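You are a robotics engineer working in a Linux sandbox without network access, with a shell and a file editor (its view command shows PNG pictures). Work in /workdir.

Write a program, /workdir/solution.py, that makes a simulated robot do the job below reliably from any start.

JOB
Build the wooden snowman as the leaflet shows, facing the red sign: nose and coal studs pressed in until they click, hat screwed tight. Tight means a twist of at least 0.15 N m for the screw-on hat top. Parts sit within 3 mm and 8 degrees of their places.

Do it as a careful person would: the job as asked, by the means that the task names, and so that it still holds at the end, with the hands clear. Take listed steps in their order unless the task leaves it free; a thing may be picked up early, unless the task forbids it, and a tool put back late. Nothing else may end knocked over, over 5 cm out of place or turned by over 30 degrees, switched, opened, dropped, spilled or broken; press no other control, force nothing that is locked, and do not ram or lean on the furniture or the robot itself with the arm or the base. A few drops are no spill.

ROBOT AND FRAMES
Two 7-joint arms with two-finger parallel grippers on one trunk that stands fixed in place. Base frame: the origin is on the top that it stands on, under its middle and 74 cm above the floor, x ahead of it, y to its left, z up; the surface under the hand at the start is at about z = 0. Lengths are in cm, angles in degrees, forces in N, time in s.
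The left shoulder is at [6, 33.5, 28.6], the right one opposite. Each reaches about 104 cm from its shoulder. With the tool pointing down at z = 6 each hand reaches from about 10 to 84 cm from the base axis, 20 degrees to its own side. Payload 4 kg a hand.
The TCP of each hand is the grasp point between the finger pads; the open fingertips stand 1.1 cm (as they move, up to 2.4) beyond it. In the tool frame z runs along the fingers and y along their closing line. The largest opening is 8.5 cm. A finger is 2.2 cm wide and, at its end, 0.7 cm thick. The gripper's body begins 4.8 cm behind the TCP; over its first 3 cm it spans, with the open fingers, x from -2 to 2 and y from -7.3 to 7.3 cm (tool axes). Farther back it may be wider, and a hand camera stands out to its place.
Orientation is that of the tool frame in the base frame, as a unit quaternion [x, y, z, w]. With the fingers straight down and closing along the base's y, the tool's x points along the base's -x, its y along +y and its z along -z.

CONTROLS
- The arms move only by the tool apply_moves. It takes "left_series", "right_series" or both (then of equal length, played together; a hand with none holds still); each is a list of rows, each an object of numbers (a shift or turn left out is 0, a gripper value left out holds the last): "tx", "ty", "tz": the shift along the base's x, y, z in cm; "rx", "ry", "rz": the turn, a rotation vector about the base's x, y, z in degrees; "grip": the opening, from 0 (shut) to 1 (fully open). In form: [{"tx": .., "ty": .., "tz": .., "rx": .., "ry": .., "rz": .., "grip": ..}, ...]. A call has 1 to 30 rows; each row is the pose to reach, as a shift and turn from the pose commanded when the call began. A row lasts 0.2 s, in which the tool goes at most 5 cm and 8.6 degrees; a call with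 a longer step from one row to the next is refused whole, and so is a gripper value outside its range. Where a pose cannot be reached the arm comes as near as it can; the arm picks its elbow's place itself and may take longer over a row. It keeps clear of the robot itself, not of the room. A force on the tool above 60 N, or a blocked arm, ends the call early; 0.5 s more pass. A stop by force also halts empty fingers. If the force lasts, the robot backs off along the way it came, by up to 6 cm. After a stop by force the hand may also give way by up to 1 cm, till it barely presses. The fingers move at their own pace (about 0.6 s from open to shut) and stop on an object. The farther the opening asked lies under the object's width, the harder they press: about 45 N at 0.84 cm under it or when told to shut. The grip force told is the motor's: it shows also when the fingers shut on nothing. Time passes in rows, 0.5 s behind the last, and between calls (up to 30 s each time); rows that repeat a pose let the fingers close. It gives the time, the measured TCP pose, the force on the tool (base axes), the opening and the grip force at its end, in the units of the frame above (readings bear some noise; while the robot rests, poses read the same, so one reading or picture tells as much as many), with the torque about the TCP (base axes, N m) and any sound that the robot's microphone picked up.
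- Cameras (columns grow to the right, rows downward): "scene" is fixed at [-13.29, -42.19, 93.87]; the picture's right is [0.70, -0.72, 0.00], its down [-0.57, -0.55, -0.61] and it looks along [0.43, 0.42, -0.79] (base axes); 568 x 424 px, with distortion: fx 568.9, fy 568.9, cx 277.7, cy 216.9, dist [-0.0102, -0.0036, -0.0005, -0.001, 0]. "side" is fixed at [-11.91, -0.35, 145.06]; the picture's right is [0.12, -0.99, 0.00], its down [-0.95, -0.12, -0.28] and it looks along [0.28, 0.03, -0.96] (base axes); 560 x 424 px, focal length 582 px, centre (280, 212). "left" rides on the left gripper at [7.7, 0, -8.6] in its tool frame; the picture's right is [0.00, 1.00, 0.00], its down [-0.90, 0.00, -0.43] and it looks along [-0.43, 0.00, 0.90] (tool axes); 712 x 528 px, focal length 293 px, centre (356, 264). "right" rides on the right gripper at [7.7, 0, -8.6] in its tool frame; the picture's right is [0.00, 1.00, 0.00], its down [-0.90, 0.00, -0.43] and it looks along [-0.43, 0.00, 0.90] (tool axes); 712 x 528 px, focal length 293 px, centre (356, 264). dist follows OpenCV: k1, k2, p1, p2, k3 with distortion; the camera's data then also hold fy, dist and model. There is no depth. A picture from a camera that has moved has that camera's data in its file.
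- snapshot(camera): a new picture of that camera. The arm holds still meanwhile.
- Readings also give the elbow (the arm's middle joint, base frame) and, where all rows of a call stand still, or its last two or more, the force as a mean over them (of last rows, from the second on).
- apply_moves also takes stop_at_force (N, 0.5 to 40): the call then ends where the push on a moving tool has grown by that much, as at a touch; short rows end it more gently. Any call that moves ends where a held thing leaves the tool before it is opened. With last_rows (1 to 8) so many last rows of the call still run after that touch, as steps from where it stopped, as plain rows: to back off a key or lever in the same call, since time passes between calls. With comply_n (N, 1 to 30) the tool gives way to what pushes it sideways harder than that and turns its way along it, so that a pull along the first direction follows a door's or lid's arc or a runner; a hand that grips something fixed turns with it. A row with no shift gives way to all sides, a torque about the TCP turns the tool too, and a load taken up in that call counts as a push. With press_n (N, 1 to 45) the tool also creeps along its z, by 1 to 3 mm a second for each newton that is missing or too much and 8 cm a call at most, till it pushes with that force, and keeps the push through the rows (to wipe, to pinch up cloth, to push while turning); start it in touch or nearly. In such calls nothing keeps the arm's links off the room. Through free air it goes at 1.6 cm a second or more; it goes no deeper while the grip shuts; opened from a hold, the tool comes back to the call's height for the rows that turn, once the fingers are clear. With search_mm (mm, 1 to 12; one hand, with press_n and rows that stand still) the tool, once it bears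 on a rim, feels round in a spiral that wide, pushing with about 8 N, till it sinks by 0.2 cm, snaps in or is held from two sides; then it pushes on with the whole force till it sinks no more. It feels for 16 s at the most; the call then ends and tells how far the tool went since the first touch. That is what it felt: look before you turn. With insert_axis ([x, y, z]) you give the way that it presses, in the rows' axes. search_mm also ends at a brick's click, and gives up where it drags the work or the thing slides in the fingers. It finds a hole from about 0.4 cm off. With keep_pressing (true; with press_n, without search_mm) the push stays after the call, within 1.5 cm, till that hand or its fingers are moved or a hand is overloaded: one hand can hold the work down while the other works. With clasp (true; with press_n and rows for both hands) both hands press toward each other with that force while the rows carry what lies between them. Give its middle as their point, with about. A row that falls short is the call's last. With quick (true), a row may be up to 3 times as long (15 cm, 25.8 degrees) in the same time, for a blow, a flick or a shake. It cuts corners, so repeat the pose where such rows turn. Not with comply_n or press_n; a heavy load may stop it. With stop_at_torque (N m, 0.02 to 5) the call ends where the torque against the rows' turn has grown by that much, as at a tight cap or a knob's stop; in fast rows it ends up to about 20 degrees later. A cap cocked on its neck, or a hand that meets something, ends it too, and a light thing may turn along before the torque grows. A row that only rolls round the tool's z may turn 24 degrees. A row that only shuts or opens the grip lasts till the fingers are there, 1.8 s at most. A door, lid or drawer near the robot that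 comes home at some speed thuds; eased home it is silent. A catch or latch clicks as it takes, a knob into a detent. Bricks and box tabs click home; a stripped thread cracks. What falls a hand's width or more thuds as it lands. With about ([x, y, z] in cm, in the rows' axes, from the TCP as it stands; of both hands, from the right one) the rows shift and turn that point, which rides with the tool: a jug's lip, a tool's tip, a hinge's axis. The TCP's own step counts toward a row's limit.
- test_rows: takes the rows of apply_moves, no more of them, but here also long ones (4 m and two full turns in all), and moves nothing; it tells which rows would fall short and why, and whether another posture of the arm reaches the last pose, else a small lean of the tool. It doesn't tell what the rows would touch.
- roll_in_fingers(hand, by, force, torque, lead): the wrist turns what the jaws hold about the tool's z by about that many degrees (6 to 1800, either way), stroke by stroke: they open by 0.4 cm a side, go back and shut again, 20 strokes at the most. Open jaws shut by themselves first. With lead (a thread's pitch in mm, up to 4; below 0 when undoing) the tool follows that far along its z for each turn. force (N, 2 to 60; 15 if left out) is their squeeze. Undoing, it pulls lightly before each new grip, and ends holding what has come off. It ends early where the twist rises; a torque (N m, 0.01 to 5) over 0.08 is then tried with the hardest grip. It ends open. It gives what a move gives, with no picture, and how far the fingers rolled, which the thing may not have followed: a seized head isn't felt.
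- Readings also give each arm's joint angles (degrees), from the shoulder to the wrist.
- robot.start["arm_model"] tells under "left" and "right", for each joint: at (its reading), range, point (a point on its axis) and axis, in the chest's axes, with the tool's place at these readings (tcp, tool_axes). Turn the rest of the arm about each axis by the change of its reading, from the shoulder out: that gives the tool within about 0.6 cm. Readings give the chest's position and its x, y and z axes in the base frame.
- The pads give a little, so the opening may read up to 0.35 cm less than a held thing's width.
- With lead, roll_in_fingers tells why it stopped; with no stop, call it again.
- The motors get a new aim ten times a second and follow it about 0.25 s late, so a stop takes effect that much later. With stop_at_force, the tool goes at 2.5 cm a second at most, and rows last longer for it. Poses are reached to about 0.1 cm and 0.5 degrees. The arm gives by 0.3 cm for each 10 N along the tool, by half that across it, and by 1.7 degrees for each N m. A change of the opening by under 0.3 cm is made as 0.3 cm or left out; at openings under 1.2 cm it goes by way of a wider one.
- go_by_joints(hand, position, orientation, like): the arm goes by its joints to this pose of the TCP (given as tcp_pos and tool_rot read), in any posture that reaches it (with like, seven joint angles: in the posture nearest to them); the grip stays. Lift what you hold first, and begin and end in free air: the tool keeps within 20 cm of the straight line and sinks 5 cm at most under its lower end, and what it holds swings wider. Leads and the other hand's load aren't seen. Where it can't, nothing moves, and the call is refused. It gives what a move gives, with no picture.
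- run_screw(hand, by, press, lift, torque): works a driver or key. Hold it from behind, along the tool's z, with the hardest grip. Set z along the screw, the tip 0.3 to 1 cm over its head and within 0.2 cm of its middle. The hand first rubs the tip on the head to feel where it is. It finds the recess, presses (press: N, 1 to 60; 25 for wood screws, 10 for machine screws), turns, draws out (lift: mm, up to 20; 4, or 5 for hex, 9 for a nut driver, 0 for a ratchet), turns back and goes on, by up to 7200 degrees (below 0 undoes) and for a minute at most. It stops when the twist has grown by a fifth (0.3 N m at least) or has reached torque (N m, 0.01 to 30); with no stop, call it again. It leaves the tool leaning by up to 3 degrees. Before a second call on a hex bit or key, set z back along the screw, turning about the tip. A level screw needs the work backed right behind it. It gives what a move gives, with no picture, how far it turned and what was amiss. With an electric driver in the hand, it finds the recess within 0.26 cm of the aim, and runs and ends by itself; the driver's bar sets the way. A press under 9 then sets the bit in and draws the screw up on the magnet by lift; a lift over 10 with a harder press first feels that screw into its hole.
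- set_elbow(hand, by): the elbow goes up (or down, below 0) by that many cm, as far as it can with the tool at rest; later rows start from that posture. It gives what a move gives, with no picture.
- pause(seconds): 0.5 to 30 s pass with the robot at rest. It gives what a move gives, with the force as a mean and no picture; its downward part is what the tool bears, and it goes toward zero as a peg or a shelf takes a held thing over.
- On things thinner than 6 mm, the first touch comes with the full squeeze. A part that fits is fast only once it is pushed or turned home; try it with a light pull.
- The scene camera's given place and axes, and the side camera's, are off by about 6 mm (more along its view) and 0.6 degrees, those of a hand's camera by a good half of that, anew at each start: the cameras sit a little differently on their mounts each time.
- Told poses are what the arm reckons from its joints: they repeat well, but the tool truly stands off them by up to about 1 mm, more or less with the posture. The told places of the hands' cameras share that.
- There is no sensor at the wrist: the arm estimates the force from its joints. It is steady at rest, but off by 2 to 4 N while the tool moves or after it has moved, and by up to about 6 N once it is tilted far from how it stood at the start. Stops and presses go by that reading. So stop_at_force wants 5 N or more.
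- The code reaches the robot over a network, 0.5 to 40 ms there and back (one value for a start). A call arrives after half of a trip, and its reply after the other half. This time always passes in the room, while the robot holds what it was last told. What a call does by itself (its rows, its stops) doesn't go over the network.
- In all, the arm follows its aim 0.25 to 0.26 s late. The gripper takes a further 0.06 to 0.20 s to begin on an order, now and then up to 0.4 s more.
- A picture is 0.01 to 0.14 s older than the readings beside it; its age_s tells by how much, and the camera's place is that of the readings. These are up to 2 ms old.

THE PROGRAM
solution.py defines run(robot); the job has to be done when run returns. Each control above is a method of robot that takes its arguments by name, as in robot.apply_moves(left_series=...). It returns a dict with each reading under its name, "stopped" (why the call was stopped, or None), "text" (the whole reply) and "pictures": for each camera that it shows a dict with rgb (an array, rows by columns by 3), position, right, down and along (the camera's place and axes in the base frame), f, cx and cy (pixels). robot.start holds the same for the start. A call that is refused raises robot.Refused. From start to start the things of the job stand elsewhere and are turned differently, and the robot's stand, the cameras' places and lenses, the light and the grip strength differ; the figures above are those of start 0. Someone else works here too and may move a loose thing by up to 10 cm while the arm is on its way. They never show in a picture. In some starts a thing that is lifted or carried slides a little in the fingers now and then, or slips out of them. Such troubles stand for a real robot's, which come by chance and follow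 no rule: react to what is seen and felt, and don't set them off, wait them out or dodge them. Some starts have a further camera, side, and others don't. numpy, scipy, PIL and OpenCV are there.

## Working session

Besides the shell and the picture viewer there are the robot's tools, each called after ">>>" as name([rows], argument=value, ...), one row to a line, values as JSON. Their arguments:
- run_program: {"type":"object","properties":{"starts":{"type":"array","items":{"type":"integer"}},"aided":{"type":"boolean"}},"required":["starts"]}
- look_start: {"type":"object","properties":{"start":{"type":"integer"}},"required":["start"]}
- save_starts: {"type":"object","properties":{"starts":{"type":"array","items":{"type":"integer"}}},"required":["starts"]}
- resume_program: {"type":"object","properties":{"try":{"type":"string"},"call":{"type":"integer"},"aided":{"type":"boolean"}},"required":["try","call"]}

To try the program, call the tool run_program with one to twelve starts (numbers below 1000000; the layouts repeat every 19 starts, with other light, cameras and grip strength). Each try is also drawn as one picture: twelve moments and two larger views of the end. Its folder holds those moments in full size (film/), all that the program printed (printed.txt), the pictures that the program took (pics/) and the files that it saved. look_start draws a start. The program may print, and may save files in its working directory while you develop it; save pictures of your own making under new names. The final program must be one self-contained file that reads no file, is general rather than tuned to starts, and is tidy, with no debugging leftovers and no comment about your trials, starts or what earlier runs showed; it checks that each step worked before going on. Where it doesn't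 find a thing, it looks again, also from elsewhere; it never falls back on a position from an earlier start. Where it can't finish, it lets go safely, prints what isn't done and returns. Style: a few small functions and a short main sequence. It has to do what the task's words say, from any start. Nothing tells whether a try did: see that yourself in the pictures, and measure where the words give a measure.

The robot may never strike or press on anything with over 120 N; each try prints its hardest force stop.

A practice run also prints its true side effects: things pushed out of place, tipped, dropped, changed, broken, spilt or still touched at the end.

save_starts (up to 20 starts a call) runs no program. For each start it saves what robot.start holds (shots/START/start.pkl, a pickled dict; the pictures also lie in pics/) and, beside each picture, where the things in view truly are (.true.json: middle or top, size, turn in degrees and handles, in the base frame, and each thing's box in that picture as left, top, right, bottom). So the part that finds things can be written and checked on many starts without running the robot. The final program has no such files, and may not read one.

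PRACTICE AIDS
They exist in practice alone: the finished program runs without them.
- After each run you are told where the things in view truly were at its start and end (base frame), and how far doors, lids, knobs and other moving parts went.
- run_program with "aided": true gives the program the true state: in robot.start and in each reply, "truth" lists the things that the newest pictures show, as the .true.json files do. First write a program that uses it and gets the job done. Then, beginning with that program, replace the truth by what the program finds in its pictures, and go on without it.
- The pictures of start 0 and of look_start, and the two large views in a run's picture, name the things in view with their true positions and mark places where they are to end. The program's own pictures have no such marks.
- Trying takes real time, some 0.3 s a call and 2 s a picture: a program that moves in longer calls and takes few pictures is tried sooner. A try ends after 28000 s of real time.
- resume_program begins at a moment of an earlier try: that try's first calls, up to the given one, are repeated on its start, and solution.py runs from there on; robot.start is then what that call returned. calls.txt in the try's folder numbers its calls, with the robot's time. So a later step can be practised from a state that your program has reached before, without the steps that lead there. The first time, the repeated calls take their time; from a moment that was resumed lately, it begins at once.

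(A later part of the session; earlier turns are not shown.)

```bash
cd /workdir; ls; wc -l src/* dev/log.py; cat dev/build.sh; cat src/a_geom.py src/b_robot.py src/c_kit.py
```

```text
dev
pics
runs
shots
solution.py
src
start0
   84 src/a_geom.py
  146 src/b_robot.py
  117 src/c_kit.py
   80 src/d_arm.py
   61 src/e_cell.py
  212 src/f_1look.py
  161 src/f_2find.py
  195 src/f_3eyes.py
  260 src/g_plan.py
  406 src/h_job.py
  102 dev/log.py
 1824 total
#!/bin/bash
# build.sh dev|final
cd /workdir
python - "$1" <<'PY'
import glob,sys
s='\n\n'.join(open(f).read().strip('\n')+'\n' for f in sorted(glob.glob('src/[a-z]_*.py')))
if sys.argv[1]=='dev': s+=open('dev/log.py').read()
else: s=''.join(l for l in s.splitlines(True) if '# DEBUG' not in l)
compile(s,'solution.py','exec'); open('solution.py','w').write(s); print(len(s.splitlines()),'lines')
PY
"""Builds the wooden snowman of the leaflet, one part at a time, by the two hand cameras.

Lengths are in cm and angles in degrees; a pose is a 4 x 4 matrix in the base frame.
Every part has its own z along its axis, and the stand and the balls face along their x.
"""
from collections import Counter, namedtuple
from functools import partial
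from itertools import product

import cv2
import numpy as np
from numpy.linalg import inv, norm
from scipy.spatial.transform import Rotation


class Trouble(Exception):
    """A step did not go as it should."""


# ---------------------------------------------------------------- poses

X, Y, Z = np.eye(3)
SAME = np.eye(4)


def unit(v):
    return np.asarray(v, float) / (norm(v, axis=-1, keepdims=True) + 1e-12)


def pose_of(place, axes):
    pose = np.zeros(np.broadcast_shapes(np.shape(place)[:-1], np.shape(axes)[:-2]) + (4, 4))
    pose[..., :3, :3], pose[..., :3, 3], pose[..., 3, 3] = axes, place, 1
    return pose


def shift(*v):
    return pose_of(v[0] if len(v) == 1 else v, np.eye(3))


def turn(axis, degrees):
    vector = np.multiply.outer(np.asarray(degrees, float), axis)
    axes = Rotation.from_rotvec(vector.reshape(-1, 3), degrees=True).as_matrix()
    return pose_of(np.zeros(3), axes.reshape(vector.shape + (3,)))


def apply(pose, points):
    return np.asarray(points) @ pose[:3, :3].T + pose[:3, 3]


def carried(poses, points):
    return points @ poses[:, :3, :3].swapaxes(1, 2) + poses[:, None, :3, 3]


def rotation_vector(pose):
    return Rotation.from_matrix(pose[..., :3, :3]).as_rotvec(degrees=True)


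def heading(v):
    return np.degrees(np.arctan2(v[1], v[0]))


def angle(a, b):
    return np.degrees(np.arccos(np.clip(unit(a) @ unit(b), -1, 1)))


def differ(a, b, cm, degrees):
    return norm(a[:3, 3] - b[:3, 3]) > cm or norm(rotation_vector(a @ inv(b))) > degrees


def lean(yaw, tilt):
    """The tool pointing down, then tilted; a positive tilt lowers its camera."""
    return turn(Z, yaw) @ turn(Y, 180 - np.asarray(tilt))


def chain(a, b, radius, gap=None):
    """Spheres (x, y, z, radius) along a line."""
    count = int(norm(np.subtract(b, a)) / (gap or radius)) + 2
    return np.c_[np.linspace(a, b, count), np.full(count, radius)]


def placed(pose, spheres):
    return np.c_[apply(pose, spheres[:, :3]), spheres[:, 3]]


# ---------------------------------------------------------------- the robot's build

SIDE = dict(left=1, right=-1)
UPPER_ARM, FOREARM, HAND = 42.1, 31.4, 31.0
JOINT_LIMITS = np.array([125, 100, 175, 145, 175, 117, 175])
JOINT_EFFORT = np.array([1.5, 1.5, 1, 1, 1.2, 1.5, 0.5])
OPEN, PAD = 8.5, 1.1
CAMERA, SIGHT = np.array([7.685, 0, -8.607]), unit([-0.2, 0, 1])
TRUNK = np.vstack(
    [[[0, 0, 1.5, 5.6], [0, 0, 6, 4.8]], chain([-0.5, 0, 10], [-18, 0, 83], 2.3)]
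    + [chain([-11, y, 9.4], [6.3, y, 9.4], 1.2) for y in (-1.6, 0, 1.6)]
    + [chain([6, y, 0], [6, y, 28.6], 5.1, 3) for y in (-33, 33)])
HAND_BODY = np.array([[0, 0, -1, 3.7], [0, 3.5, -6, 4], [0, -3.5, -6, 4], [6, 0, -12, 5]], float)


def shoulder(hand):
    return np.array([6, 33 * SIDE[hand], 28.6])


def fingertip(width):
    """How far the fingertips stand beyond the TCP at this opening."""
    return np.sqrt(5.715 ** 2 - (width / 2 - 0.49) ** 2) - 3.25


def hand_boxes(width):
    """Rounded boxes (middle, half size, radius) in the tool frame, the four of the fingertips first."""
    tip, half = fingertip(width), width / 2
    out = max(6.2, half + 3.1)
    link = (half + 3.1 + out) / 4
    finger = [(0, half + .38, tip - 1.9, PAD, .38, 1.9, 0), (0, half + 1.05, tip - 2.2, 1, .35, 1.6, 0),
              (0, half + 1.7, tip - 4.35, 1.7, 1.4, .95, 0),
              (0, link + half / 2 + .15, tip - 5.9, 2, link - half / 2 - .15, .9, 0)]
    body = [(0, 0, -7.2, 2, out, 2.4, 0), (0, 0, -18, 0, 0, 7, 3.9), (8.1, 0, -9.6, .6, .4, .6, 1.1),
            (5.4, 0, -11, 1.5, 0, .4, .5), (5.8, 0, -14.6, 1.2, 3.5, .5, 1.2),
            (-4.2, 0, -9.85, 1.1, 1.6, 1.85, 0), (0, 0, -HAND, 0, 0, 0, 6)]
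    return np.array([(x, side * y, *rest) for x, y, *rest in finger for side in (1, -1)] + body, float)


def hand_gaps(tools, width, spheres):
    """For each tool pose and box: the room to the spheres, and the height over the table."""
    boxes, axes, place = hand_boxes(width), tools[:, :3, :3], tools[:, :3, 3]
    height = axes[:, 2] @ boxes[:, :3].T + place[:, 2:] - abs(axes[:, 2]) @ boxes[:, 3:6].T - boxes[:, 6]
    local = (spheres[:, :3] - place[:, None]) @ axes
    near = (abs(local - [2, 0, -17]) - spheres[:, 3:] < [11.5, 10.5, 23]).all(-1)
    tool, sphere = np.nonzero(near)
    outside = np.maximum(abs(local[near][:, None] - boxes[:, :3]) - boxes[:, 3:6], 0)
    room = np.full(height.shape, 3.0)
    np.minimum.at(room, tool, norm(outside, axis=-1) - spheres[sphere, 3:] - boxes[:, 6])
    return room, height


def link_gap(a, b, spheres):
    """The room between each line from a to b and the spheres."""
    line, offset = (b - a)[..., None, :], spheres[:, :3] - a[..., None, :]
    along = np.clip((offset * line).sum(-1) / (line * line).sum(-1), 0, 1)
    return (norm(offset - along[..., None] * line, axis=-1) - spheres[:, 3]).min(-1)


def arm_gap(hand, tools, elbow, wrist, spheres):
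    """The room that the upper arm and the forearm have, also from the hand."""
    top = np.broadcast_to(shoulder(hand), elbow.shape)
    spheres = spheres[(spheres[:, 2] + spheres[:, 3] > 9) & (norm(spheres[:, :2] - shoulder(hand)[:2], axis=1) > 1)]
    spheres = spheres[np.unique(spheres[:, :3] // 2, axis=0, return_index=True)[1]]
    gaps = [link_gap(top, elbow, spheres) - 6.5, link_gap(elbow, wrist, spheres) - 6, elbow[..., 2] - 12]
    for x, z, radius in ((0, -3, 6), (5, -12, 6)):
        offset = tools[..., :3, :] @ [x, 0, z, 1] - top
        along = np.clip((offset * (elbow - top)).sum(-1, keepdims=True) / UPPER_ARM ** 2, 0, 1)
        gaps.append(norm(offset - along * (elbow - top), axis=-1) - radius - 5)
    return np.min(gaps, axis=0)


def euler_zyz(axes, flip):
    sign = np.where(flip, -1.0, 1.0)
    return np.degrees(np.stack([np.arctan2(sign * axes[..., 1, 2], sign * axes[..., 0, 2]),
                                sign * np.arccos(np.clip(axes[..., 2, 2], -1, 1)),
                                np.arctan2(sign * axes[..., 2, 1], -sign * axes[..., 2, 0])], -1))


def joint_signs(hand):
    return np.array([-1, 0, 1, 0, 1, 0, 1]) * SIDE[hand] + [0, 1, 0, 1, 0, 1, 0]


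def posture(hand, tools, swivel, flip):
    """Joint angles, elbow and wrist for tool poses, the elbow swung that far from its highest place."""
    axes = tools[..., :3, :3]
    wrist = tools[..., :3, 3] - HAND * axes[..., 2]
    reach = norm(wrist - shoulder(hand), axis=-1, keepdims=True)
    out = (wrist - shoulder(hand)) / reach
    cosine = np.clip((UPPER_ARM ** 2 + reach ** 2 - FOREARM ** 2) / (2 * UPPER_ARM * reach), -1, .9999)
    up, swivel = unit(Z - out[..., 2:] * out), np.radians(swivel)
    upper = cosine * out + np.sqrt(1 - cosine ** 2) * (np.cos(swivel) * up + np.sin(swivel) * np.cross(out, up))
    elbow = shoulder(hand) + UPPER_ARM * upper
    fore = unit(wrist - elbow)
    hinge = unit(np.cross(upper, fore))
    first = np.stack([np.cross(hinge, upper), hinge, upper], -1)
    second = np.stack([np.cross(hinge, fore), hinge, fore], -2)
    bend = np.degrees(np.arccos(np.clip((upper * fore).sum(-1, keepdims=True), -1, 1)))
    joints = [euler_zyz(first, first[..., 2, 0] > 0), bend, euler_zyz(second @ axes * [-1, -1, 1], flip)]
    return np.concatenate(joints, -1) * joint_signs(hand), elbow, wrist


def forward(hand, joints):
    """Tool pose, elbow and wrist at these joint angles."""
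    q = np.moveaxis(joints * joint_signs(hand), -1, 0)
    elbow = shift(shoulder(hand)) @ turn(Z, q[0]) @ turn(Y, q[1]) @ turn(Z, q[2]) @ shift(0, 0, UPPER_ARM)
    wrist = elbow @ turn(Y, q[3]) @ shift(0, 0, FOREARM)
    tool = wrist @ turn(Z, q[4]) @ turn(Y, q[5]) @ turn(Z, q[6] + 180) @ shift(0, 0, HAND)
    return tool, elbow[..., :3, 3], wrist[..., :3, 3]


def joint_margin(joints):
    """About how many degrees a posture is from a joint's end or a stretched elbow."""
    return np.minimum(((JOINT_LIMITS - abs(joints)) * [2, 1, 9, 2.5, 1, 1.5, 1]).min(-1), joints[..., 3] - 22)


def best_postures(hand, paths, spheres, near):
    """For each path of tool poses: its best posture's merit (below 0: none) and first joint angles."""
    merit, start = np.full(len(paths), -1.0), np.zeros((len(paths), 7))
    for swivel in (0, -15, 15, -30, 30, -45, 45, -60, 60):
        room = None
        for flip in (False, True):
            joints, elbow, wrist = posture(hand, paths, swivel, flip)
            margin = np.minimum(joint_margin(joints), 2 * (abs(joints[..., 5]) - 8)).min(1)
            margin = np.minimum(margin, 90 - abs(np.diff(joints[..., 4:], axis=1)).max((1, 2)))
            effort = 0.1 * abs(swivel) + 0.02 * abs(joints[:, 0] - near) @ JOINT_EFFORT
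            if not ((margin > 5) & (1 - effort / 50 > merit)).any():
                continue
            room = arm_gap(hand, paths, elbow, wrist, spheres).min(1) if room is None else room
            margin = np.minimum(margin, 6 * room)
            value = np.where(margin > 5, np.maximum(np.minimum(margin, 25) / 25 - effort / 50, 0.01), -1)
            better = value > merit
            merit[better], start[better] = value[better], joints[better, 0]
    return merit, start


def nearest_posture(hand, tool, near):
    """The joint angles for a tool pose that are most like the given ones; None if it is out of reach."""
    swivels = np.arange(-100, 101, 5.0)[:, None]
    tools = np.broadcast_to(tool, (len(swivels), 4, 4))
    joints = np.vstack([posture(hand, tools, swivels, flip)[0] for flip in (False, True)])
    twin = joints * [1, -1, 1, 1, 1, 1, 1] - np.sign(joints) * [180, 0, 180, 0, 0, 0, 0]
    joints = np.vstack([joints, twin])
    joints = joints[joint_margin(joints) > -5]
    return joints[np.argmin((joints - near) ** 2 @ JOINT_EFFORT)] if len(joints) else None


# ---------------------------------------------------------------- the kit

DISC, ROD, PLATE = 7.08, 18.6, 1.8
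PITCH, TIGHT = 1.4, 0.22
BALLS = dict(big=(2.87, 5.4), middle=(2.48, 4.5), head=(2.08, 3.7))


def ball_profile(radius, height):
    z = radius * np.sin(np.linspace(-1, 1, 17) * np.arcsin(height / 2 / radius))
    return np.c_[z + height / 2, np.sqrt(radius ** 2 - z ** 2)].ravel()


def socket(ball, yaw=0, up=0):
    """A place on a ball's skin, its z pointing out."""
    radius, height = BALLS[ball]
    return shift(0, 0, height / 2) @ turn(Z, yaw) @ turn(Y, 90 - up) @ shift(0, 0, radius)


# The convex pieces of each part: a colour, then height and radius in turn.
PROFILES = dict(
    stand=[('wood', 0, DISC, 1.6, DISC, PLATE, 6.9), ('steel', PLATE, .4, ROD - .15, .38, ROD, .25)],
    scarf=[('red', 0, 1.5, .2, 1.78, .45, 1.85, .7, 1.78, .9, 1.5)],
    brim=[('black', 0, 2.25, .4, 2.25), ('red', .4, 1.26, 1.1, 1.28)],
    hat=[('black', 0, 1.28, 2.4, 1.41)],
    stud=[('wood', 0, .3, 1, .3), ('black', 1, .7, 1.8, .7, 2, .5)],
    nose=[('wood', 0, .3, 1.1, .3), ('orange', 1.1, .62, 1.9, .62, 3.6, .1)],
    tree=[('brown', 0, .3, 2, .3), ('fir', 2, 1.58, 3.4, .8), ('fir', 3.4, 1.15, 4.9, .5), ('fir', 4.9, .8, 7.1, .02)],
    twig=[('brown', 0, .3, 3.9, .3), ('white', 3.9, .58, 4.4, .58), ('fir', 4.4, .55, 4.7, .7, 5.6, .7, 6.1, .2)],
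    broom=[('wood', 0, .3, 5.3, .3), ('straw', 5.3, .35, 7, .72, 8.8, .87)],
    **{name: [('white', *ball_profile(*size))] for name, size in BALLS.items()})

# Where a part can be gripped, and at what tilts of the tool from its axis, the better ones first.
Hold = namedtuple('Hold', 'height width depth tilts ledge', defaults=[0])
STEEP = (0, -20, 20, -35, 35, -50, 50, -65, 65)
FLAT = (-80, 80, -100, 100, -120, 120, -140, 140)
HOLDS = dict(
    stand=[Hold(16.5, .8, 1, STEEP[:5])],
    big=[Hold(2.7, 5.7, 1.3, (42, -57, 50, -65, 35, 60, 0) + FLAT)],
    middle=[Hold(2.25, 4.9, 1.3, (42, -57, 50, -65, 35, -48, 60, 0) + FLAT)],
    head=[Hold(1.85, 4.1, 1.2, STEEP + FLAT)],
    scarf=[Hold(.45, 3.75, .35, STEEP + FLAT + (180,))],
    brim=[Hold(.85, 2.55, .35, STEEP, ledge=.37), Hold(.2, 4.5, .5, STEEP + FLAT)],
    hat=[Hold(1.6, 2.8, 1, (0,)), Hold(1.2, 2.8, .8, STEEP[1:] + FLAT)],
    stud=[Hold(2.3, 1.4, .6, (-90, 90)), Hold(1.5, 1.4, .5, (-60, 60, -35, 35, -120, 120, -140, 140))],
    nose=[Hold(2.35, 1.25, .5, (-104, 104)), Hold(1.5, 1.25, .5, (-80, 80, -130, 130, -60, 60))],
    tree=[Hold(2.1, 3.1, .5, STEEP + FLAT[:4])],
    twig=[Hold(5.2, 1.4, .7, STEEP + FLAT[:4])],
    broom=[Hold(7.8, 1.65, .9, STEEP + FLAT[:4])])

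# How far from upright the parts rest on the table, the better way first.
RESTS = dict(stand=(0,), big=(0, 90), middle=(0, 90), head=(0, 90), scarf=(0,), brim=(0, 50), hat=(0, 90),
             stud=(90,), nose=(104,), tree=(0, 108), twig=(85,), broom=(86,))
# How far from upright they may come to lie when they have fallen.
FALLS = dict(scarf=(0, 60), brim=(0, 50, 140, 180), hat=(0, 90), stud=(90, 115, 180), nose=(104, 75, 0), tree=(0, 55, 108),
             twig=(0, 85), broom=(0, 86))

# The leaflet's steps in their order: what each part goes on, where, and how far it slides to get there.
Seat = namedtuple('Seat', 'base pose depth')
SEATS = {name: Seat('stand', shift(0, 0, z), ROD - z)
         for name, z in dict(big=PLATE, middle=7.2, scarf=11.7, head=12.6, brim=16.3, hat=17.4).items()}
ON_ROD, ON_BOARD = tuple(SEATS), ('twig', 'broom')
SEATS.update(
    stud1=Seat('big', socket('big') @ shift(0, 0, -.95), .95),
    stud2=Seat('middle', socket('middle') @ shift(0, 0, -.95), .95),
    nose=Seat('head', socket('head') @ shift(0, 0, -1.05), 1.05),
    broom=Seat('stand', shift(1.5, 5, .4), 1.4),
    tree=Seat('stand', shift(-.6, -5, .6), 1.2),
    twig1=Seat('middle', socket('middle', 90, 35) @ shift(0, 0, -1.4), 1.4),
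    twig2=Seat('middle', socket('middle', -90, 35) @ shift(0, 0, -1.4), 1.4))
PUSH_FITS = ('stud1', 'stud2', 'nose')
FASTENED = ('hat', *PUSH_FITS)


def kind(name):
    return name.rstrip('12')


def length(name):
    return PROFILES[kind(name)][-1][-2]


def ring(radius, z, count):
    around = np.linspace(0, 2 * np.pi, count, endpoint=False)
    return np.c_[radius * np.cos(around), radius * np.sin(around), np.full(count, z)]


def filling(profile):
    """Spheres that about fill a turned piece."""
    heights, radii = np.reshape(profile, (-1, 2)).T
    size = min(radii.max(), np.ptp(heights) / 2, .9)
    spheres = []
    for z in np.linspace(heights[0] + size, heights[-1] - size, int(np.ptp(heights) / size - .5)):
        radius = np.interp(z, heights, radii)
        spheres.append([0, 0, z, min(radius, 1.1 * size)])
        for r in np.arange(radius - size, .1, -1.4 * size):
            spheres += [[*point, 1.1 * size] for point in ring(r, z, int(5 * r / size) + 4)]
    return np.array(spheres)


def slab(pose, length, width, radius):
    reach = length / 2 - radius, width / 2 - radius
    rows = np.linspace(-reach[1], reach[1], int(width / radius / 1.5) + 1)
    return placed(pose, np.vstack([chain([-reach[0], y, 0], [reach[0], y, 0], 1.1 * radius, 1.5 * radius) for y in rows]))


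LEAFLET = turn(X, 63) @ shift(0, 14.85, 0)
BODIES = {name: np.vstack([filling(piece[1:]) for piece in pieces]) for name, pieces in PROFILES.items()}
BODIES.update({name: np.array([[0, 0, height / 2, radius]]) for name, (radius, height) in BALLS.items()})
BODIES.update(board=slab(shift(0, 0, .9), 21.2, 10.6, .9),
              leaflet=np.vstack([slab(LEAFLET @ shift(0, 0, -1.2), 43.5, 31, 1.5), chain([-16, 13, 5], [16, 13, 5], 6)]))


def lowest(name, pose):
    """The height of a part's lowest point."""
    heights, radii = np.concatenate([piece[1:] for piece in PROFILES.get(kind(name), [(0, 0, 0)])]).reshape(-1, 2).T
    return pose[..., 2, 3] + (heights * pose[..., 2, 2:3] - radii * norm(pose[..., :2, 2:3], axis=-2)).min(-1)
```

```bash
cd /workdir; cat src/d_arm.py src/e_cell.py src/f_1look.py dev/log.py
```

```text
# ---------------------------------------------------------------- one arm

class Arm:
    """Moves one arm from the pose that it reads, and raises Trouble where a move goes wrong."""

    def __init__(self, robot, hand):
        self.robot, self.hand = robot, hand
        self.held_width = self.way_out = self.base = None
        self.course, self.attempts = [], 0
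        self.bias = self.local = SAME
        self.read(robot.start)

    @property
    def pose(self):
        return self.bias @ self.reading @ self.local

    def read(self, reply):
        def get(reading):
            return np.array(reply[f'{self.hand}_{reading}'])
        self.reply = reply
        self.reading = pose_of(get('tcp_pos'), Rotation.from_quat(get('tool_rot')).as_matrix())
        self.joints, self.width = get('joint angles'), float(get('gripper_width'))
        if self.held_width is not None and self.width < 0.6 * self.held_width:
            self.held_width = None
            raise Trouble('the part slipped out of the fingers')

    def rows(self, rows, **options):
        self.read(self.robot.apply_moves(**{f'{self.hand}_series': rows}, **options))

    def move(self, pose, speed=15, touch=None):
        """Goes straight to a pose, in cm a second. With touch (N) it tells whether it got there untouched."""
        change = np.r_[pose[:3, 3] - self.pose[:3, 3], rotation_vector(pose @ inv(self.pose))]
        count = min(int(max(norm(change[:3]) / (0.2 * speed), norm(change[3:]) / 6)) + 1, 29)
        keys = 'tx', 'ty', 'tz', 'rx', 'ry', 'rz'
        rows = [dict(zip(keys, (change * min(i / count, 1)).tolist())) for i in range(1, count + 2)]
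        self.rows(rows, **({'stop_at_force': touch} if touch else {}))
        if touch and self.reply['stopped']:
            return False
        self.check(pose)
        return True

    def settle(self, pose):
        """Goes to a pose that is near, and takes up what the arm misses it by."""
        for _ in range(3):
            if differ(self.pose, pose, 0.05, 0.6):
                self.move(pose, speed=5)

    def step(self, way, **options):
        return self.move(shift(way) @ self.pose, **options)

    def hop(self, pose, joints):
        """Goes to a pose by the joints, to keep the posture that was planned."""
        quaternion = Rotation.from_matrix(pose[:3, :3]).as_quat()
        try:
            self.read(self.robot.go_by_joints(hand=self.hand, position=pose[:3, 3].tolist(),
                                              orientation=quaternion.tolist(), like=joints.tolist()))
            self.check(pose)
        except self.robot.Refused:
            self.move(pose)

    def check(self, pose):
        if self.reply['stopped']:
            raise Trouble(f'the {self.hand} arm was stopped: {self.reply["stopped"]}')
        if differ(self.pose, pose, 1.2, 5):
            raise Trouble(f'the {self.hand} arm fell short')

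    def fingers(self, width):
        self.held_width = None
        if abs(min(width, OPEN) - self.width) > 0.25:
            self.rows([{'grip': min(width / OPEN, 1)}] * 2)

    def press(self, way, force, **options):
        self.rows([{}] * 3, press_n=force, insert_axis=unit(way).tolist(), **options)

    def roll(self, degrees, torque):
        """Screws what lies between the fingers in, and tells whether the twist rose to that torque."""
        self.held_width = None
        self.read(self.robot.roll_in_fingers(hand=self.hand, by=degrees, force=15, torque=torque, lead=PITCH))
        return 'torque asked' in (self.reply['stopped'] or '')

# ---------------------------------------------------------------- what is where

UNSEEN = np.vstack([slab(shift(30, 0, 7), 60, 120, 12), chain([66, -40, 14], [66, 60, 14], 14, 8)])


class Thing:
    """Something on the table (base None), in a hand or on another part."""

    def __init__(self, name, base, local):
        self.name, self.base, self.local = name, base, local

    @property
    def pose(self):
        return self.local if self.base is None else self.base.pose @ self.local

    def body(self):
        return placed(self.pose, BODIES[kind(self.name)])

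    def offset(self):
        """Its pose against that which the leaflet asks for."""
        return inv(SEATS[self.name].pose) @ self.local

    def rides_on(self, other):
        return self.base is other or isinstance(self.base, Thing) and self.base.rides_on(other)


class Cell:
    """The arms, the things that have been found, and how far the job has got."""

    def __init__(self, robot):
        self.robot = robot
        self.arms = [Arm(robot, hand) for hand in SIDE]
        self.things, self.clutter, self.site = {}, UNSEEN, None
        self.fastened, self.inspected, self.setbacks = set(), False, Counter()
        self.chance, self.daring = np.random.default_rng(0), 0

    def other(self, arm):
        return self.arms[arm is self.arms[0]]

    def load(self, arm):
        return next((thing for thing in self.things.values() if thing.base is arm), None)

    def is_busy(self, arm):
        return arm.way_out is not None or self.load(arm) is not None

    def is_seated(self, name):
        return name in self.things and isinstance(self.things[name].base, Thing)

    def seat(self, name):
        return self.things[SEATS[name].base].pose @ SEATS[name].pose

    def obstacles(self, arm, skip=(), planning=False):
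        """Spheres that an arm has to keep clear of. Plans count on the other arm being parked unless it is busy."""
        other = self.other(arm)
        postures = [other.joints, *other.course] if self.is_busy(other) or not planning else [parking(other)[1]]
        spheres = [thing.body() for name, thing in self.things.items() if name not in skip and not thing.rides_on(arm)]
        for tool, elbow, wrist in zip(*forward(other.hand, np.array(postures))):
            spheres += [chain(shoulder(other.hand), elbow, 6.5, 4), chain(elbow, wrist, 6, 4),
                        chain(wrist, apply(tool, [0, 0, -12]), 6, 4), placed(tool, HAND_BODY)]
        return np.vstack([TRUNK, self.clutter] + spheres)
# ---------------------------------------------------------------- how things look

Piece = namedtuple('Piece', 'colour points facing', defaults=[None])
Patch = namedtuple('Patch', 'far thing piece pixels', defaults=[None])
MOUNT = shift(CAMERA) @ turn(Y, -25.5) @ turn(Z, 90)
BEAD = np.vstack([ring(np.cos(up), np.sin(up), 8) for up in np.linspace(-1.3, 1.3, 5)])

# Each colour against the table's: mean and spread of log(red / green), log(blue / green) and log(green).
COLOURS = dict(
    table=((0, 0, -.05), (.04, .035, .28)),
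    white=((.2, .09, .15), (.045, .06, .22)),
    grey=((.19, .11, -.5), (.05, .06, .2)),
    black=((.09, .06, -1.22), (.1, .08, .32)),
    red=((1.15, .15, -1), (.38, .07, .55)),
    orange=((.76, -.48, -.35), (.1, .18, .3)),
    wood=((.39, -.2, -.15), (.06, .07, .38)),
    brown=((.47, -.33, -1.1), (.12, .12, .28)),
    straw=((.37, -.53, -.4), (.07, .13, .3)),
    fir=((-.38, -.27, -.55), (.14, .07, .28)))


def block(*sides):
    return np.array(np.meshgrid(*sides), float).reshape(3, -1).T


def turned(colour, *profile):
    return Piece(colour, np.vstack([ring(r, z, int(20 + 5 * r)) for z, r in np.reshape(profile, (-1, 2))]))


def spot(pose, radius):
    return Piece('hole', apply(pose, ring(radius, 0, 16)), pose[:3, 2])


def shapes():
    """The convex pieces of each thing, with the marks that are on them."""
    shape = {name: [turned(*piece) for piece in pieces] for name, pieces in PROFILES.items()}
    shape['board'] = [Piece('wood', block((-10.5, 10.5), (-5.2, 5.2), (0, PLATE)))]
    shape['leaflet'] = [Piece('white', apply(LEAFLET, block((-21, 21), (-14.85, 14.85), 0)))]
    shape['stand'] += [Piece('red', block((4.16, 5.84), (-3.04, 3.04), PLATE), Z)]
    shape['stand'] += [spot(shift(*SEATS[name].pose[:2, 3], PLATE - .05), .33) for name in ('broom', 'tree')]
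    for ball, (_, height) in BALLS.items():
        shape[ball] += [spot(socket(ball) @ shift(-.09 * Z), .33), spot(shift(height * Z), .47), spot(turn(Y, 180), .47)]
    shape['middle'] += [spot(socket('middle', yaw, 35) @ shift(-.09 * Z), .33) for yaw in (90, -90)]
    shape['head'] += [spot(socket('head', yaw, 24), .2) for yaw in (24, -24)]
    return shape


SHAPES = shapes()


def balanced(rgb, table):
    """The picture in shares of the table's colour, and that colour; the old one where little table shows."""
    pixels = rgb[::4, ::4].reshape(-1, 3) + 1.0
    red, green, blue = pixels.T
    cloth = pixels[(abs(red / green - 0.8) < 0.11) & (abs(blue / green - 0.84) < 0.1) & (green > 70)]
    if len(cloth) > 1000:
        table = np.median(cloth[cloth[:, 1] >= np.median(cloth[:, 1])], axis=0)
    return cv2.GaussianBlur((rgb / table).astype(np.float32), (0, 0), 0.6), table


def likeness(image):
    """How surely each pixel has each colour. Shaded white and glossy black both look grey; a hole is a dark dip."""
    red, green, blue = np.moveaxis(np.log(image + 0.08), -1, 0)
    tones = red - green, blue - green, green
    odds = {name: (1 + sum(((tone - m) / s) ** 2 for tone, m, s in zip(tones, mean, spread)) / 6) ** -4.5
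            / np.float32(np.prod(spread)) for name, (mean, spread) in COLOURS.items()}
    total = sum(odds.values()) + 0.05
    like = {name: odds[name] / total for name in odds}
    dip = cv2.morphologyEx(green, cv2.MORPH_BLACKHAT, np.ones((27, 27)))
    return dict(like, white=like['white'] + 0.7 * like['grey'], black=like['black'] + 0.7 * like['grey'],
                steel=like['white'] + like['grey'] + like['black'], wood=like['wood'] + like['brown'] + like['straw'],
                orange=like['orange'] + like['brown'], hole=np.clip(2 * dip - 0.4, 0, 1))


def sample(image, pixels):
    """An image's values at places given as (column, row)."""
    flat = np.reshape(pixels, (-1, 2)).astype(np.float32)
    rows = np.resize(flat, (len(flat) // 512 + 1, 512, 2))
    values = cv2.remap(image, rows, None, cv2.INTER_LINEAR if image.dtype == np.float32 else cv2.INTER_NEAREST)
    return values.reshape(-1, *image.shape[2:])[:len(flat)].reshape(np.shape(pixels)[:-1] + image.shape[2:])


def sunk(cell, thing):
    """The height on a thing's axis up to which its rod or peg is hidden in other things."""
    if thing.name == 'stand':
        return max((SEATS[name].pose[2, 3] + length(name) for name, part in cell.things.items()
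                    if part.base is thing and name in ON_ROD), default=0)
    if isinstance(thing.base, Thing) and thing.name not in ON_ROD:
        return SEATS[thing.name].depth - thing.offset()[2, 3]
    on_board = thing.base is None and kind(thing.name) in ON_BOARD and thing.pose[2, 2] > 0.9
    return PLATE - thing.pose[2, 3] if on_board else 0


def layers_of(cell, thing, eye):
    """A thing's pieces where they are, with their distances; wide flat ones count as behind all else."""
    pose, floor, layers = thing.pose, sunk(cell, thing), []
    for colour, points, facing in SHAPES[kind(thing.name)]:
        if facing is not None:
            if unit(eye - apply(pose, points[0])) @ pose[:3, :3] @ facing > 0.35 and cell.eyes.roll_doubt(thing) < 15:
                layers.append(Patch(layers[0].far - 0.001, thing, Piece(colour, apply(pose, points), facing)))
            continue
        wide = np.ptp(points[:, 0]) > 12
        if wide or points[:, 2].max() > floor:
            points = apply(pose, points if wide else np.maximum(points, [-np.inf, -np.inf, floor]))
            layers.append(Patch(norm(points.mean(0) - eye) + 100 * wide, thing, Piece(colour, points)))
    return layers


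class Picture:
    """What a hand's camera saw, and where the robot's limbs were then."""

    def __init__(self, cell, arm, lens):
        reply = cell.robot.snapshot(camera=arm.hand)
        for each in cell.arms:
            each.read(reply)
        shot = reply['pictures'][arm.hand]
        self.arm, self.lens, self.joints = arm, lens, arm.joints
        self.tool = pose_of(shot['position'], np.transpose([shot['right'], shot['down'], shot['along']])) @ inv(MOUNT)
        self.focus, self.centre = shot['f'], np.array([shot['cx'], shot['cy']]) - 0.5
        self.image, lens.table = balanced(shot['rgb'], lens.table)
        self.like = likeness(self.image)
        arm.bias = shift(self.tool[:3, 3] - arm.reading[:3, 3])
        self.limbs = [sphere[:3] + sphere[3] * BEAD for sphere in TRUNK]
        for each in cell.arms:
            _, elbow, wrist = forward(each.hand, each.joints)
            self.limbs += [apply(each.pose, box[:3] + block(*[(-half, half) for half in box[3:6] + box[6]]))
                           for box in hand_boxes(each.width)[:9 if each is arm else None]]
            places = np.r_[np.linspace(shoulder(each.hand), elbow, 8), np.linspace(elbow, wrist, 6)]
            self.limbs += [place + 5.5 * BEAD for place in places]
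        self.draw(cell)

    def project(self, points):
        """Pixels and depths."""
        local = apply(inv(self.camera), points)
        return local[..., :2] / np.maximum(local[..., 2:], 0.3) * self.focus + self.centre, local[..., 2]

    def within(self, pixels, depths):
        return (abs(pixels - self.centre) < self.centre - 4).all(-1) & (depths > 4)

    def draw(self, cell):
        """Lists the known pieces from back to front, and works out which of them each pixel should show."""
        self.camera = self.tool @ self.arm.local @ self.lens.local
        self.eye = self.camera[:3, 3]
        layers = [Patch(norm(points.mean(0) - self.eye), None, Piece('limb', points)) for points in self.limbs]
        layers += [layer for thing in cell.things.values() for layer in layers_of(cell, thing, self.eye)]
        self.patches, self.shown = [Patch(np.inf, None, Piece('table', None))], np.zeros(self.image.shape[:2], np.int16)
        for layer in sorted(layers, key=lambda layer: -layer.far):
            pixels, depths = self.project(layer.piece.points)
            if depths.max() > 2 and (pixels.max(0) > 0).all() and (pixels.min(0) < 2 * self.centre).all():
                outline = cv2.convexHull(np.clip(pixels, -9000, 9000).round().astype(np.int32))
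                cv2.fillConvexPoly(self.shown, outline, len(self.patches))
                if layer.thing is None:
                    cv2.polylines(self.shown, [outline], True, len(self.patches), 5)
                self.patches.append(layer._replace(pixels=pixels))

    def explained(self, colour):
        """Which patches have that colour, or any colour."""
        return np.array([False] + [patch.piece.colour in (colour, 'limb') for patch in self.patches[1:]])

    def evidence(self, colour, points):
        """How much of a colour shows at these points, and whether that tells anything about something new there."""
        pixels, depths = self.project(points)
        far = np.array([0 if patch.thing and patch.thing.name == 'leaflet' else patch.far for patch in self.patches])
        far[self.explained(colour)] = 0
        plain = far[sample(self.shown, pixels)] > norm(points - self.eye, axis=-1)
        return sample(self.like[colour], pixels), plain & self.within(pixels, depths)

    def showing(self, thing, points):
        """The pixels of these points, and whether that thing (None: the table) should show there."""
        pixels, depths = self.project(points)
        own = np.array([patch.thing is thing and patch.piece.colour != 'limb' for patch in self.patches])
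        return pixels, own[sample(self.shown, pixels)] & self.within(pixels, depths)

    def colouring(self, thing):
        """How many pixels should show a thing, and what shares of them have its colours and the table's."""
        sums = np.zeros(3)
        for index, patch in enumerate(self.patches):
            if patch.thing is thing and patch.piece.colour in COLOURS:
                there = self.shown == index
                sums += there.sum(), self.like[patch.piece.colour][there].sum(), self.like['table'][there].sum()
        return sums[0], *sums[1:] / (sums[0] + 1e-9)

    def rim(self, index):
        """Points on a patch's outline that are in plain view, with their pixels and outward directions."""
        patch = self.patches[index]
        loop = cv2.convexHull(patch.pixels.astype(np.float32), returnPoints=False)[:, 0]
        loop = np.r_[loop, loop[0]]
        sides = np.diff(patch.pixels[loop], axis=0)
        gone = np.r_[0, np.cumsum(norm(sides, axis=1))]
        at = np.linspace(0, gone[-1], int(np.clip(gone[-1] / 3, 10, 150)) + 2)[1:-1]
        points = np.transpose([np.interp(at, gone, column) for column in patch.piece.points[loop].T])
        out = unit(sides[np.clip(np.searchsorted(gone, at) - 1, 0, len(sides) - 1)] @ [[0, -1], [1, 0]])
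        pixels, depths = self.project(points)
        inner, outer = sample(self.shown, pixels - 1.5 * out), sample(self.shown, pixels + 2.5 * out)
        clear = (inner == index) & (outer < index) & ~self.explained(patch.piece.colour)[outer]
        clear &= self.within(pixels, depths)
        return points[clear], pixels[clear], out[clear]

    def edges(self, colour, pixels, out, reach):
        """How far out from each pixel that colour ends, within a reach, and how plain the edge is."""
        steps = np.arange(-reach.max() - 3, reach.max() + 3.1, 0.5)
        line = pixels[:, None] + steps[:, None] * out[:, None]
        image, like, steps = sample(self.image, line), sample(self.like[colour], line), steps[6:-6]
        slope = norm(image[:, 7:-5] ** 2 - image[:, 5:-7] ** 2, axis=-1)
        contrast = norm(np.sqrt(image[:, 8:-4] + 0.05) - np.sqrt(image[:, 4:-8] + 0.05), axis=-1)
        ends = (like[:, :-12] + like[:, 2:-10] - like[:, 10:-2] - like[:, 12:]) / 2
        peak = np.pad((slope[:, 1:-1] >= slope[:, :-2]) & (slope[:, 1:-1] >= slope[:, 2:]), ((0, 0), (1, 1)))
        plain = peak * np.minimum(contrast / 0.2, 1) * np.clip(ends + 0.1, 0, 1)
        best = np.argmax(plain * np.exp(-(steps / reach[:, None]) ** 2) * (1 + contrast), axis=1)
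        before, top, after = (slope[np.arange(len(best)), np.clip(best + i, 0, len(steps) - 1)] for i in (-1, 0, 1))
        nudge = np.clip((after - before) / (4 * top - 2 * before - 2 * after + 1e-6), -1, 1)
        return steps[best] + 0.5 * nudge, plain[np.arange(len(best)), best]

# ================================================================ DEV ONLY
import pickle, time, os
np.set_printoptions(precision=2, suppress=True, linewidth=220)
NAMES = {'snowman stand': 'stand', 'big snowball': 'big', 'middle snowball': 'middle', 'snowman head': 'head', 'knitted scarf ring': 'scarf', 'top hat brim': 'brim', 'twig arm': 'twig', 'little fir tree': 'tree', 'toy broom': 'broom', 'screw-on hat top': 'hat', 'carrot nose': 'nose', 'coal stud': 'stud', 'peg board': 'board', 'snowman leaflet': 'leaflet'}
MIDDLE = dict(stud=1, nose=1.8, twig=3.05, broom=4.4, tree=3.55, hat=1.2, brim=.55, scarf=.45, big=2.7, middle=2.25, head=1.85, stand=9.3, board=.9)
def true_poses(truth):
    P = []
    for t in truth:
        n = NAMES.get(t['name'])
        if not n: continue
        c = np.array(t['centre'], float); a = t['yaw']
        if n in ('stand', 'big', 'middle', 'head'): T = shift(c[0], c[1], t['foot_top_z'][0]) @ turn(Z, a - 90)
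        elif n == 'stud': T = shift(c) @ turn(Z, a + 180) @ turn(Y, 180 - t['tilt']) @ shift(0, 0, -1)
        elif n == 'nose': T = shift(c) @ turn(Z, a) @ turn(Y, t['tilt']) @ shift(0, 0, -1.8)
        elif n == 'leaflet': T = shift(c[0], c[1], 0) @ turn(Z, a) @ shift(0, -9.65, 0)
        else: T = shift(c[0], c[1], t['foot_top_z'][0]) @ turn(Z, a)
        P.append((n, T, t))
    return P
LOGFILE = 'log.txt'
def log(*a):
    open(LOGFILE, 'a').write(' '.join(str(x) for x in a) + '\n')
class Spy:
    def __init__(s, robot):
        s.robot, s.n, s.start, s.Refused, s.last = robot, 0, robot.start, robot.Refused, robot.start
    def __getattr__(s, name):
        def call(**kw):
            s.n += 1
            try: r = getattr(s.robot, name)(**kw)
            except s.Refused as e:
                log(f'[{s.n}] {name} REFUSED {e}'); raise
            s.last = r
            if name == 'snapshot': return r
            h = kw.get('hand') or ('left' if 'left_series' in kw else 'right'); g = lambda k: np.array(r[h + '_' + k])
            opt = {k: v for k, v in kw.items() if k in ('stop_at_force', 'press_n', 'search_mm', 'by', 'stop_at_torque')}
            if 'like' in kw: opt = 'dq %d' % abs(g('joint angles') - kw['like']).max()
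            ex = {k: v for k, v in r.items() if not k.startswith(('left_', 'right_', 'chest', 'left joints', 'right joints', 'stopped', 'stops so')) and k not in ('text', 'truth', 'pictures', 't')}
            log(f"[{s.n}] {r['t']:.0f}s", name[:5], h[0], g('tcp_pos'), 'F', g('contact_force'), 'w', g('gripper_width'), g('joint angles').round().astype(int), opt or '', ex or '', (r['stopped'] or '')[:90], 'REACH' if 'out of reach' in r['text'] else '')
            return r
        return call
def traced(f):
    def g(cell, *a, **k):
        log('>>', f.__name__, *[x for x in a if isinstance(x, str)])
        try: return f(cell, *a, **k)
        except Trouble as e:
            if not hasattr(e, 'told'): log('!!', f.__name__, e)
            e.told = 1; raise
    g.__name__ = f.__name__
    return g
for _n in 'survey search face inspect take put_down set_aside set_up fetch insert straighten click_in hold_stand screw_tight clear_away nudge'.split():
    if _n in globals(): globals()[_n] = traced(globals()[_n])
_plan_transfer = plan_transfer
def plan_transfer(cell, name, goal, way, any_roll, holds):
    t = time.process_time(); p = _plan_transfer(cell, name, goal, way, any_roll, holds)
    log('   plan', name, goal[:3, 3], None if p is None else (p[0].arm.hand, round(float(p[0].value), 2), 'h', p[2].height, 'tilt %.0f' % angle(-p[1][:3, 2], Z), 'cam', 'low' if p[1][2, 0] < 0 else 'high'), '%.1fs' % (time.process_time() - t))
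    return p
_reach = reach
def reach(cell, way, width, purpose):
    if way: log('   way', purpose, way.arm.hand, round(float(way.value), 2), 'z', way.path[-1][:3, 2], 'x', way.path[-1][:3, 0])
    return _reach(cell, way, width, purpose)
def state_of(cell):
    key = lambda b: getattr(b, 'hand', None) or getattr(b, 'name', None)
    return dict(things={n: (key(t.base), t.local) for n, t in cell.things.items()}, handled={n: key(t.base) for n, t in cell.eyes.kit.items()}, doubt=cell.eyes.doubt.astype(np.float32), clutter=cell.clutter, site=cell.site, fastened=set(cell.fastened),
                arms={a.hand: dict(local=a.local, bias=a.bias, held_width=a.held_width, way_out=a.way_out, course=a.course, attempts=a.attempts) for a in cell.arms}, lenses={l.name: dict(local=l.local, table=l.table, joints=l.joints) for l in cell.eyes.lenses.values()})
def restore(cell, s):
    bases = {**{a.hand: a for a in cell.arms}, **cell.eyes.kit, None: None}; cell.things.clear()
    for n, b in s['handled'].items(): cell.eyes.kit[n].base = bases[b]
    for n, (b, local) in s['things'].items():
        t = cell.things[n] = cell.eyes.kit[n]; t.base, t.local = bases[b], local
    cell.eyes.doubt, cell.clutter, cell.site, cell.fastened = s['doubt'].astype(float), s['clutter'], s['site'], set(s['fastened'])
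    for a in cell.arms: a.__dict__.update(s['arms'][a.hand]); cell.eyes.lenses[a].__dict__.update(s['lenses'][a.hand])
def errors(cell, truth):
    E = {}
    for m, t in cell.things.items():
        C = [(apply(t.pose, MIDDLE[n] * Z) - tr['centre'], T, tr) for n, T, tr in true_poses(truth) if n == kind(m) and n in MIDDLE]
        if C:
            d, T, tr = min(C, key=lambda c: norm(c[0]))
            if norm(d) < 2.5 or kind(m) not in ('stud', 'twig') or len(C) > 1:
                E[m] = d, (heading(t.pose[:, 0]) - heading(T[:, 0]) + 180) % 360 - 180 if m in ('stand', *BALLS) else angle(t.pose[:3, 2], Z) - (180 - tr['tilt'] if kind(m) == 'stud' else tr['tilt'])
    return E
_look = Eyes.look
def spied_look(s, arm, *expected):
    cell = s.cell; before = state_of(cell); s.k = getattr(s, 'k', 0) + 1
    log(f'[{cell.robot.n + 1}] look {s.k}', arm.hand, *expected[:2])
    try: _look(s, arm, *expected)
    finally:
        r = dict(cell.robot.last)
        if 'pictures' in r and arm.hand in r['pictures']:
            r['pictures'] = {arm.hand: {k: v for k, v in r['pictures'][arm.hand].items() if k != 'rgb'}}
            pickle.dump(dict(before=before, reply=r, hand=arm.hand, expected=expected, call=cell.robot.n), open('look_%03d.pkl' % s.k, 'wb'))
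        if 'truth' in r:
            E = errors(cell, r['truth']); ref = E.get('stand', [0 * Z])[0]; out = []
            for m, (d, a) in E.items():
                t = cell.things[m]; d = d - ref * (t.base is not None)
                if t.base in cell.arms or m in expected[:2] or norm(d) > .3 or abs(a) > 4 and s.roll_doubt(t) < 15: out.append(f"{m}{'*' * (t.base in cell.arms)}{d}{a:.0f}")
            if out: log('     err', *out)
Eyes.look = spied_look
_run = run
def run(robot):
    t, w = time.process_time(), time.time()
    try: _run(Spy(robot))
    finally: log('cpu', time.process_time() - t, 'real', time.time() - w)
```

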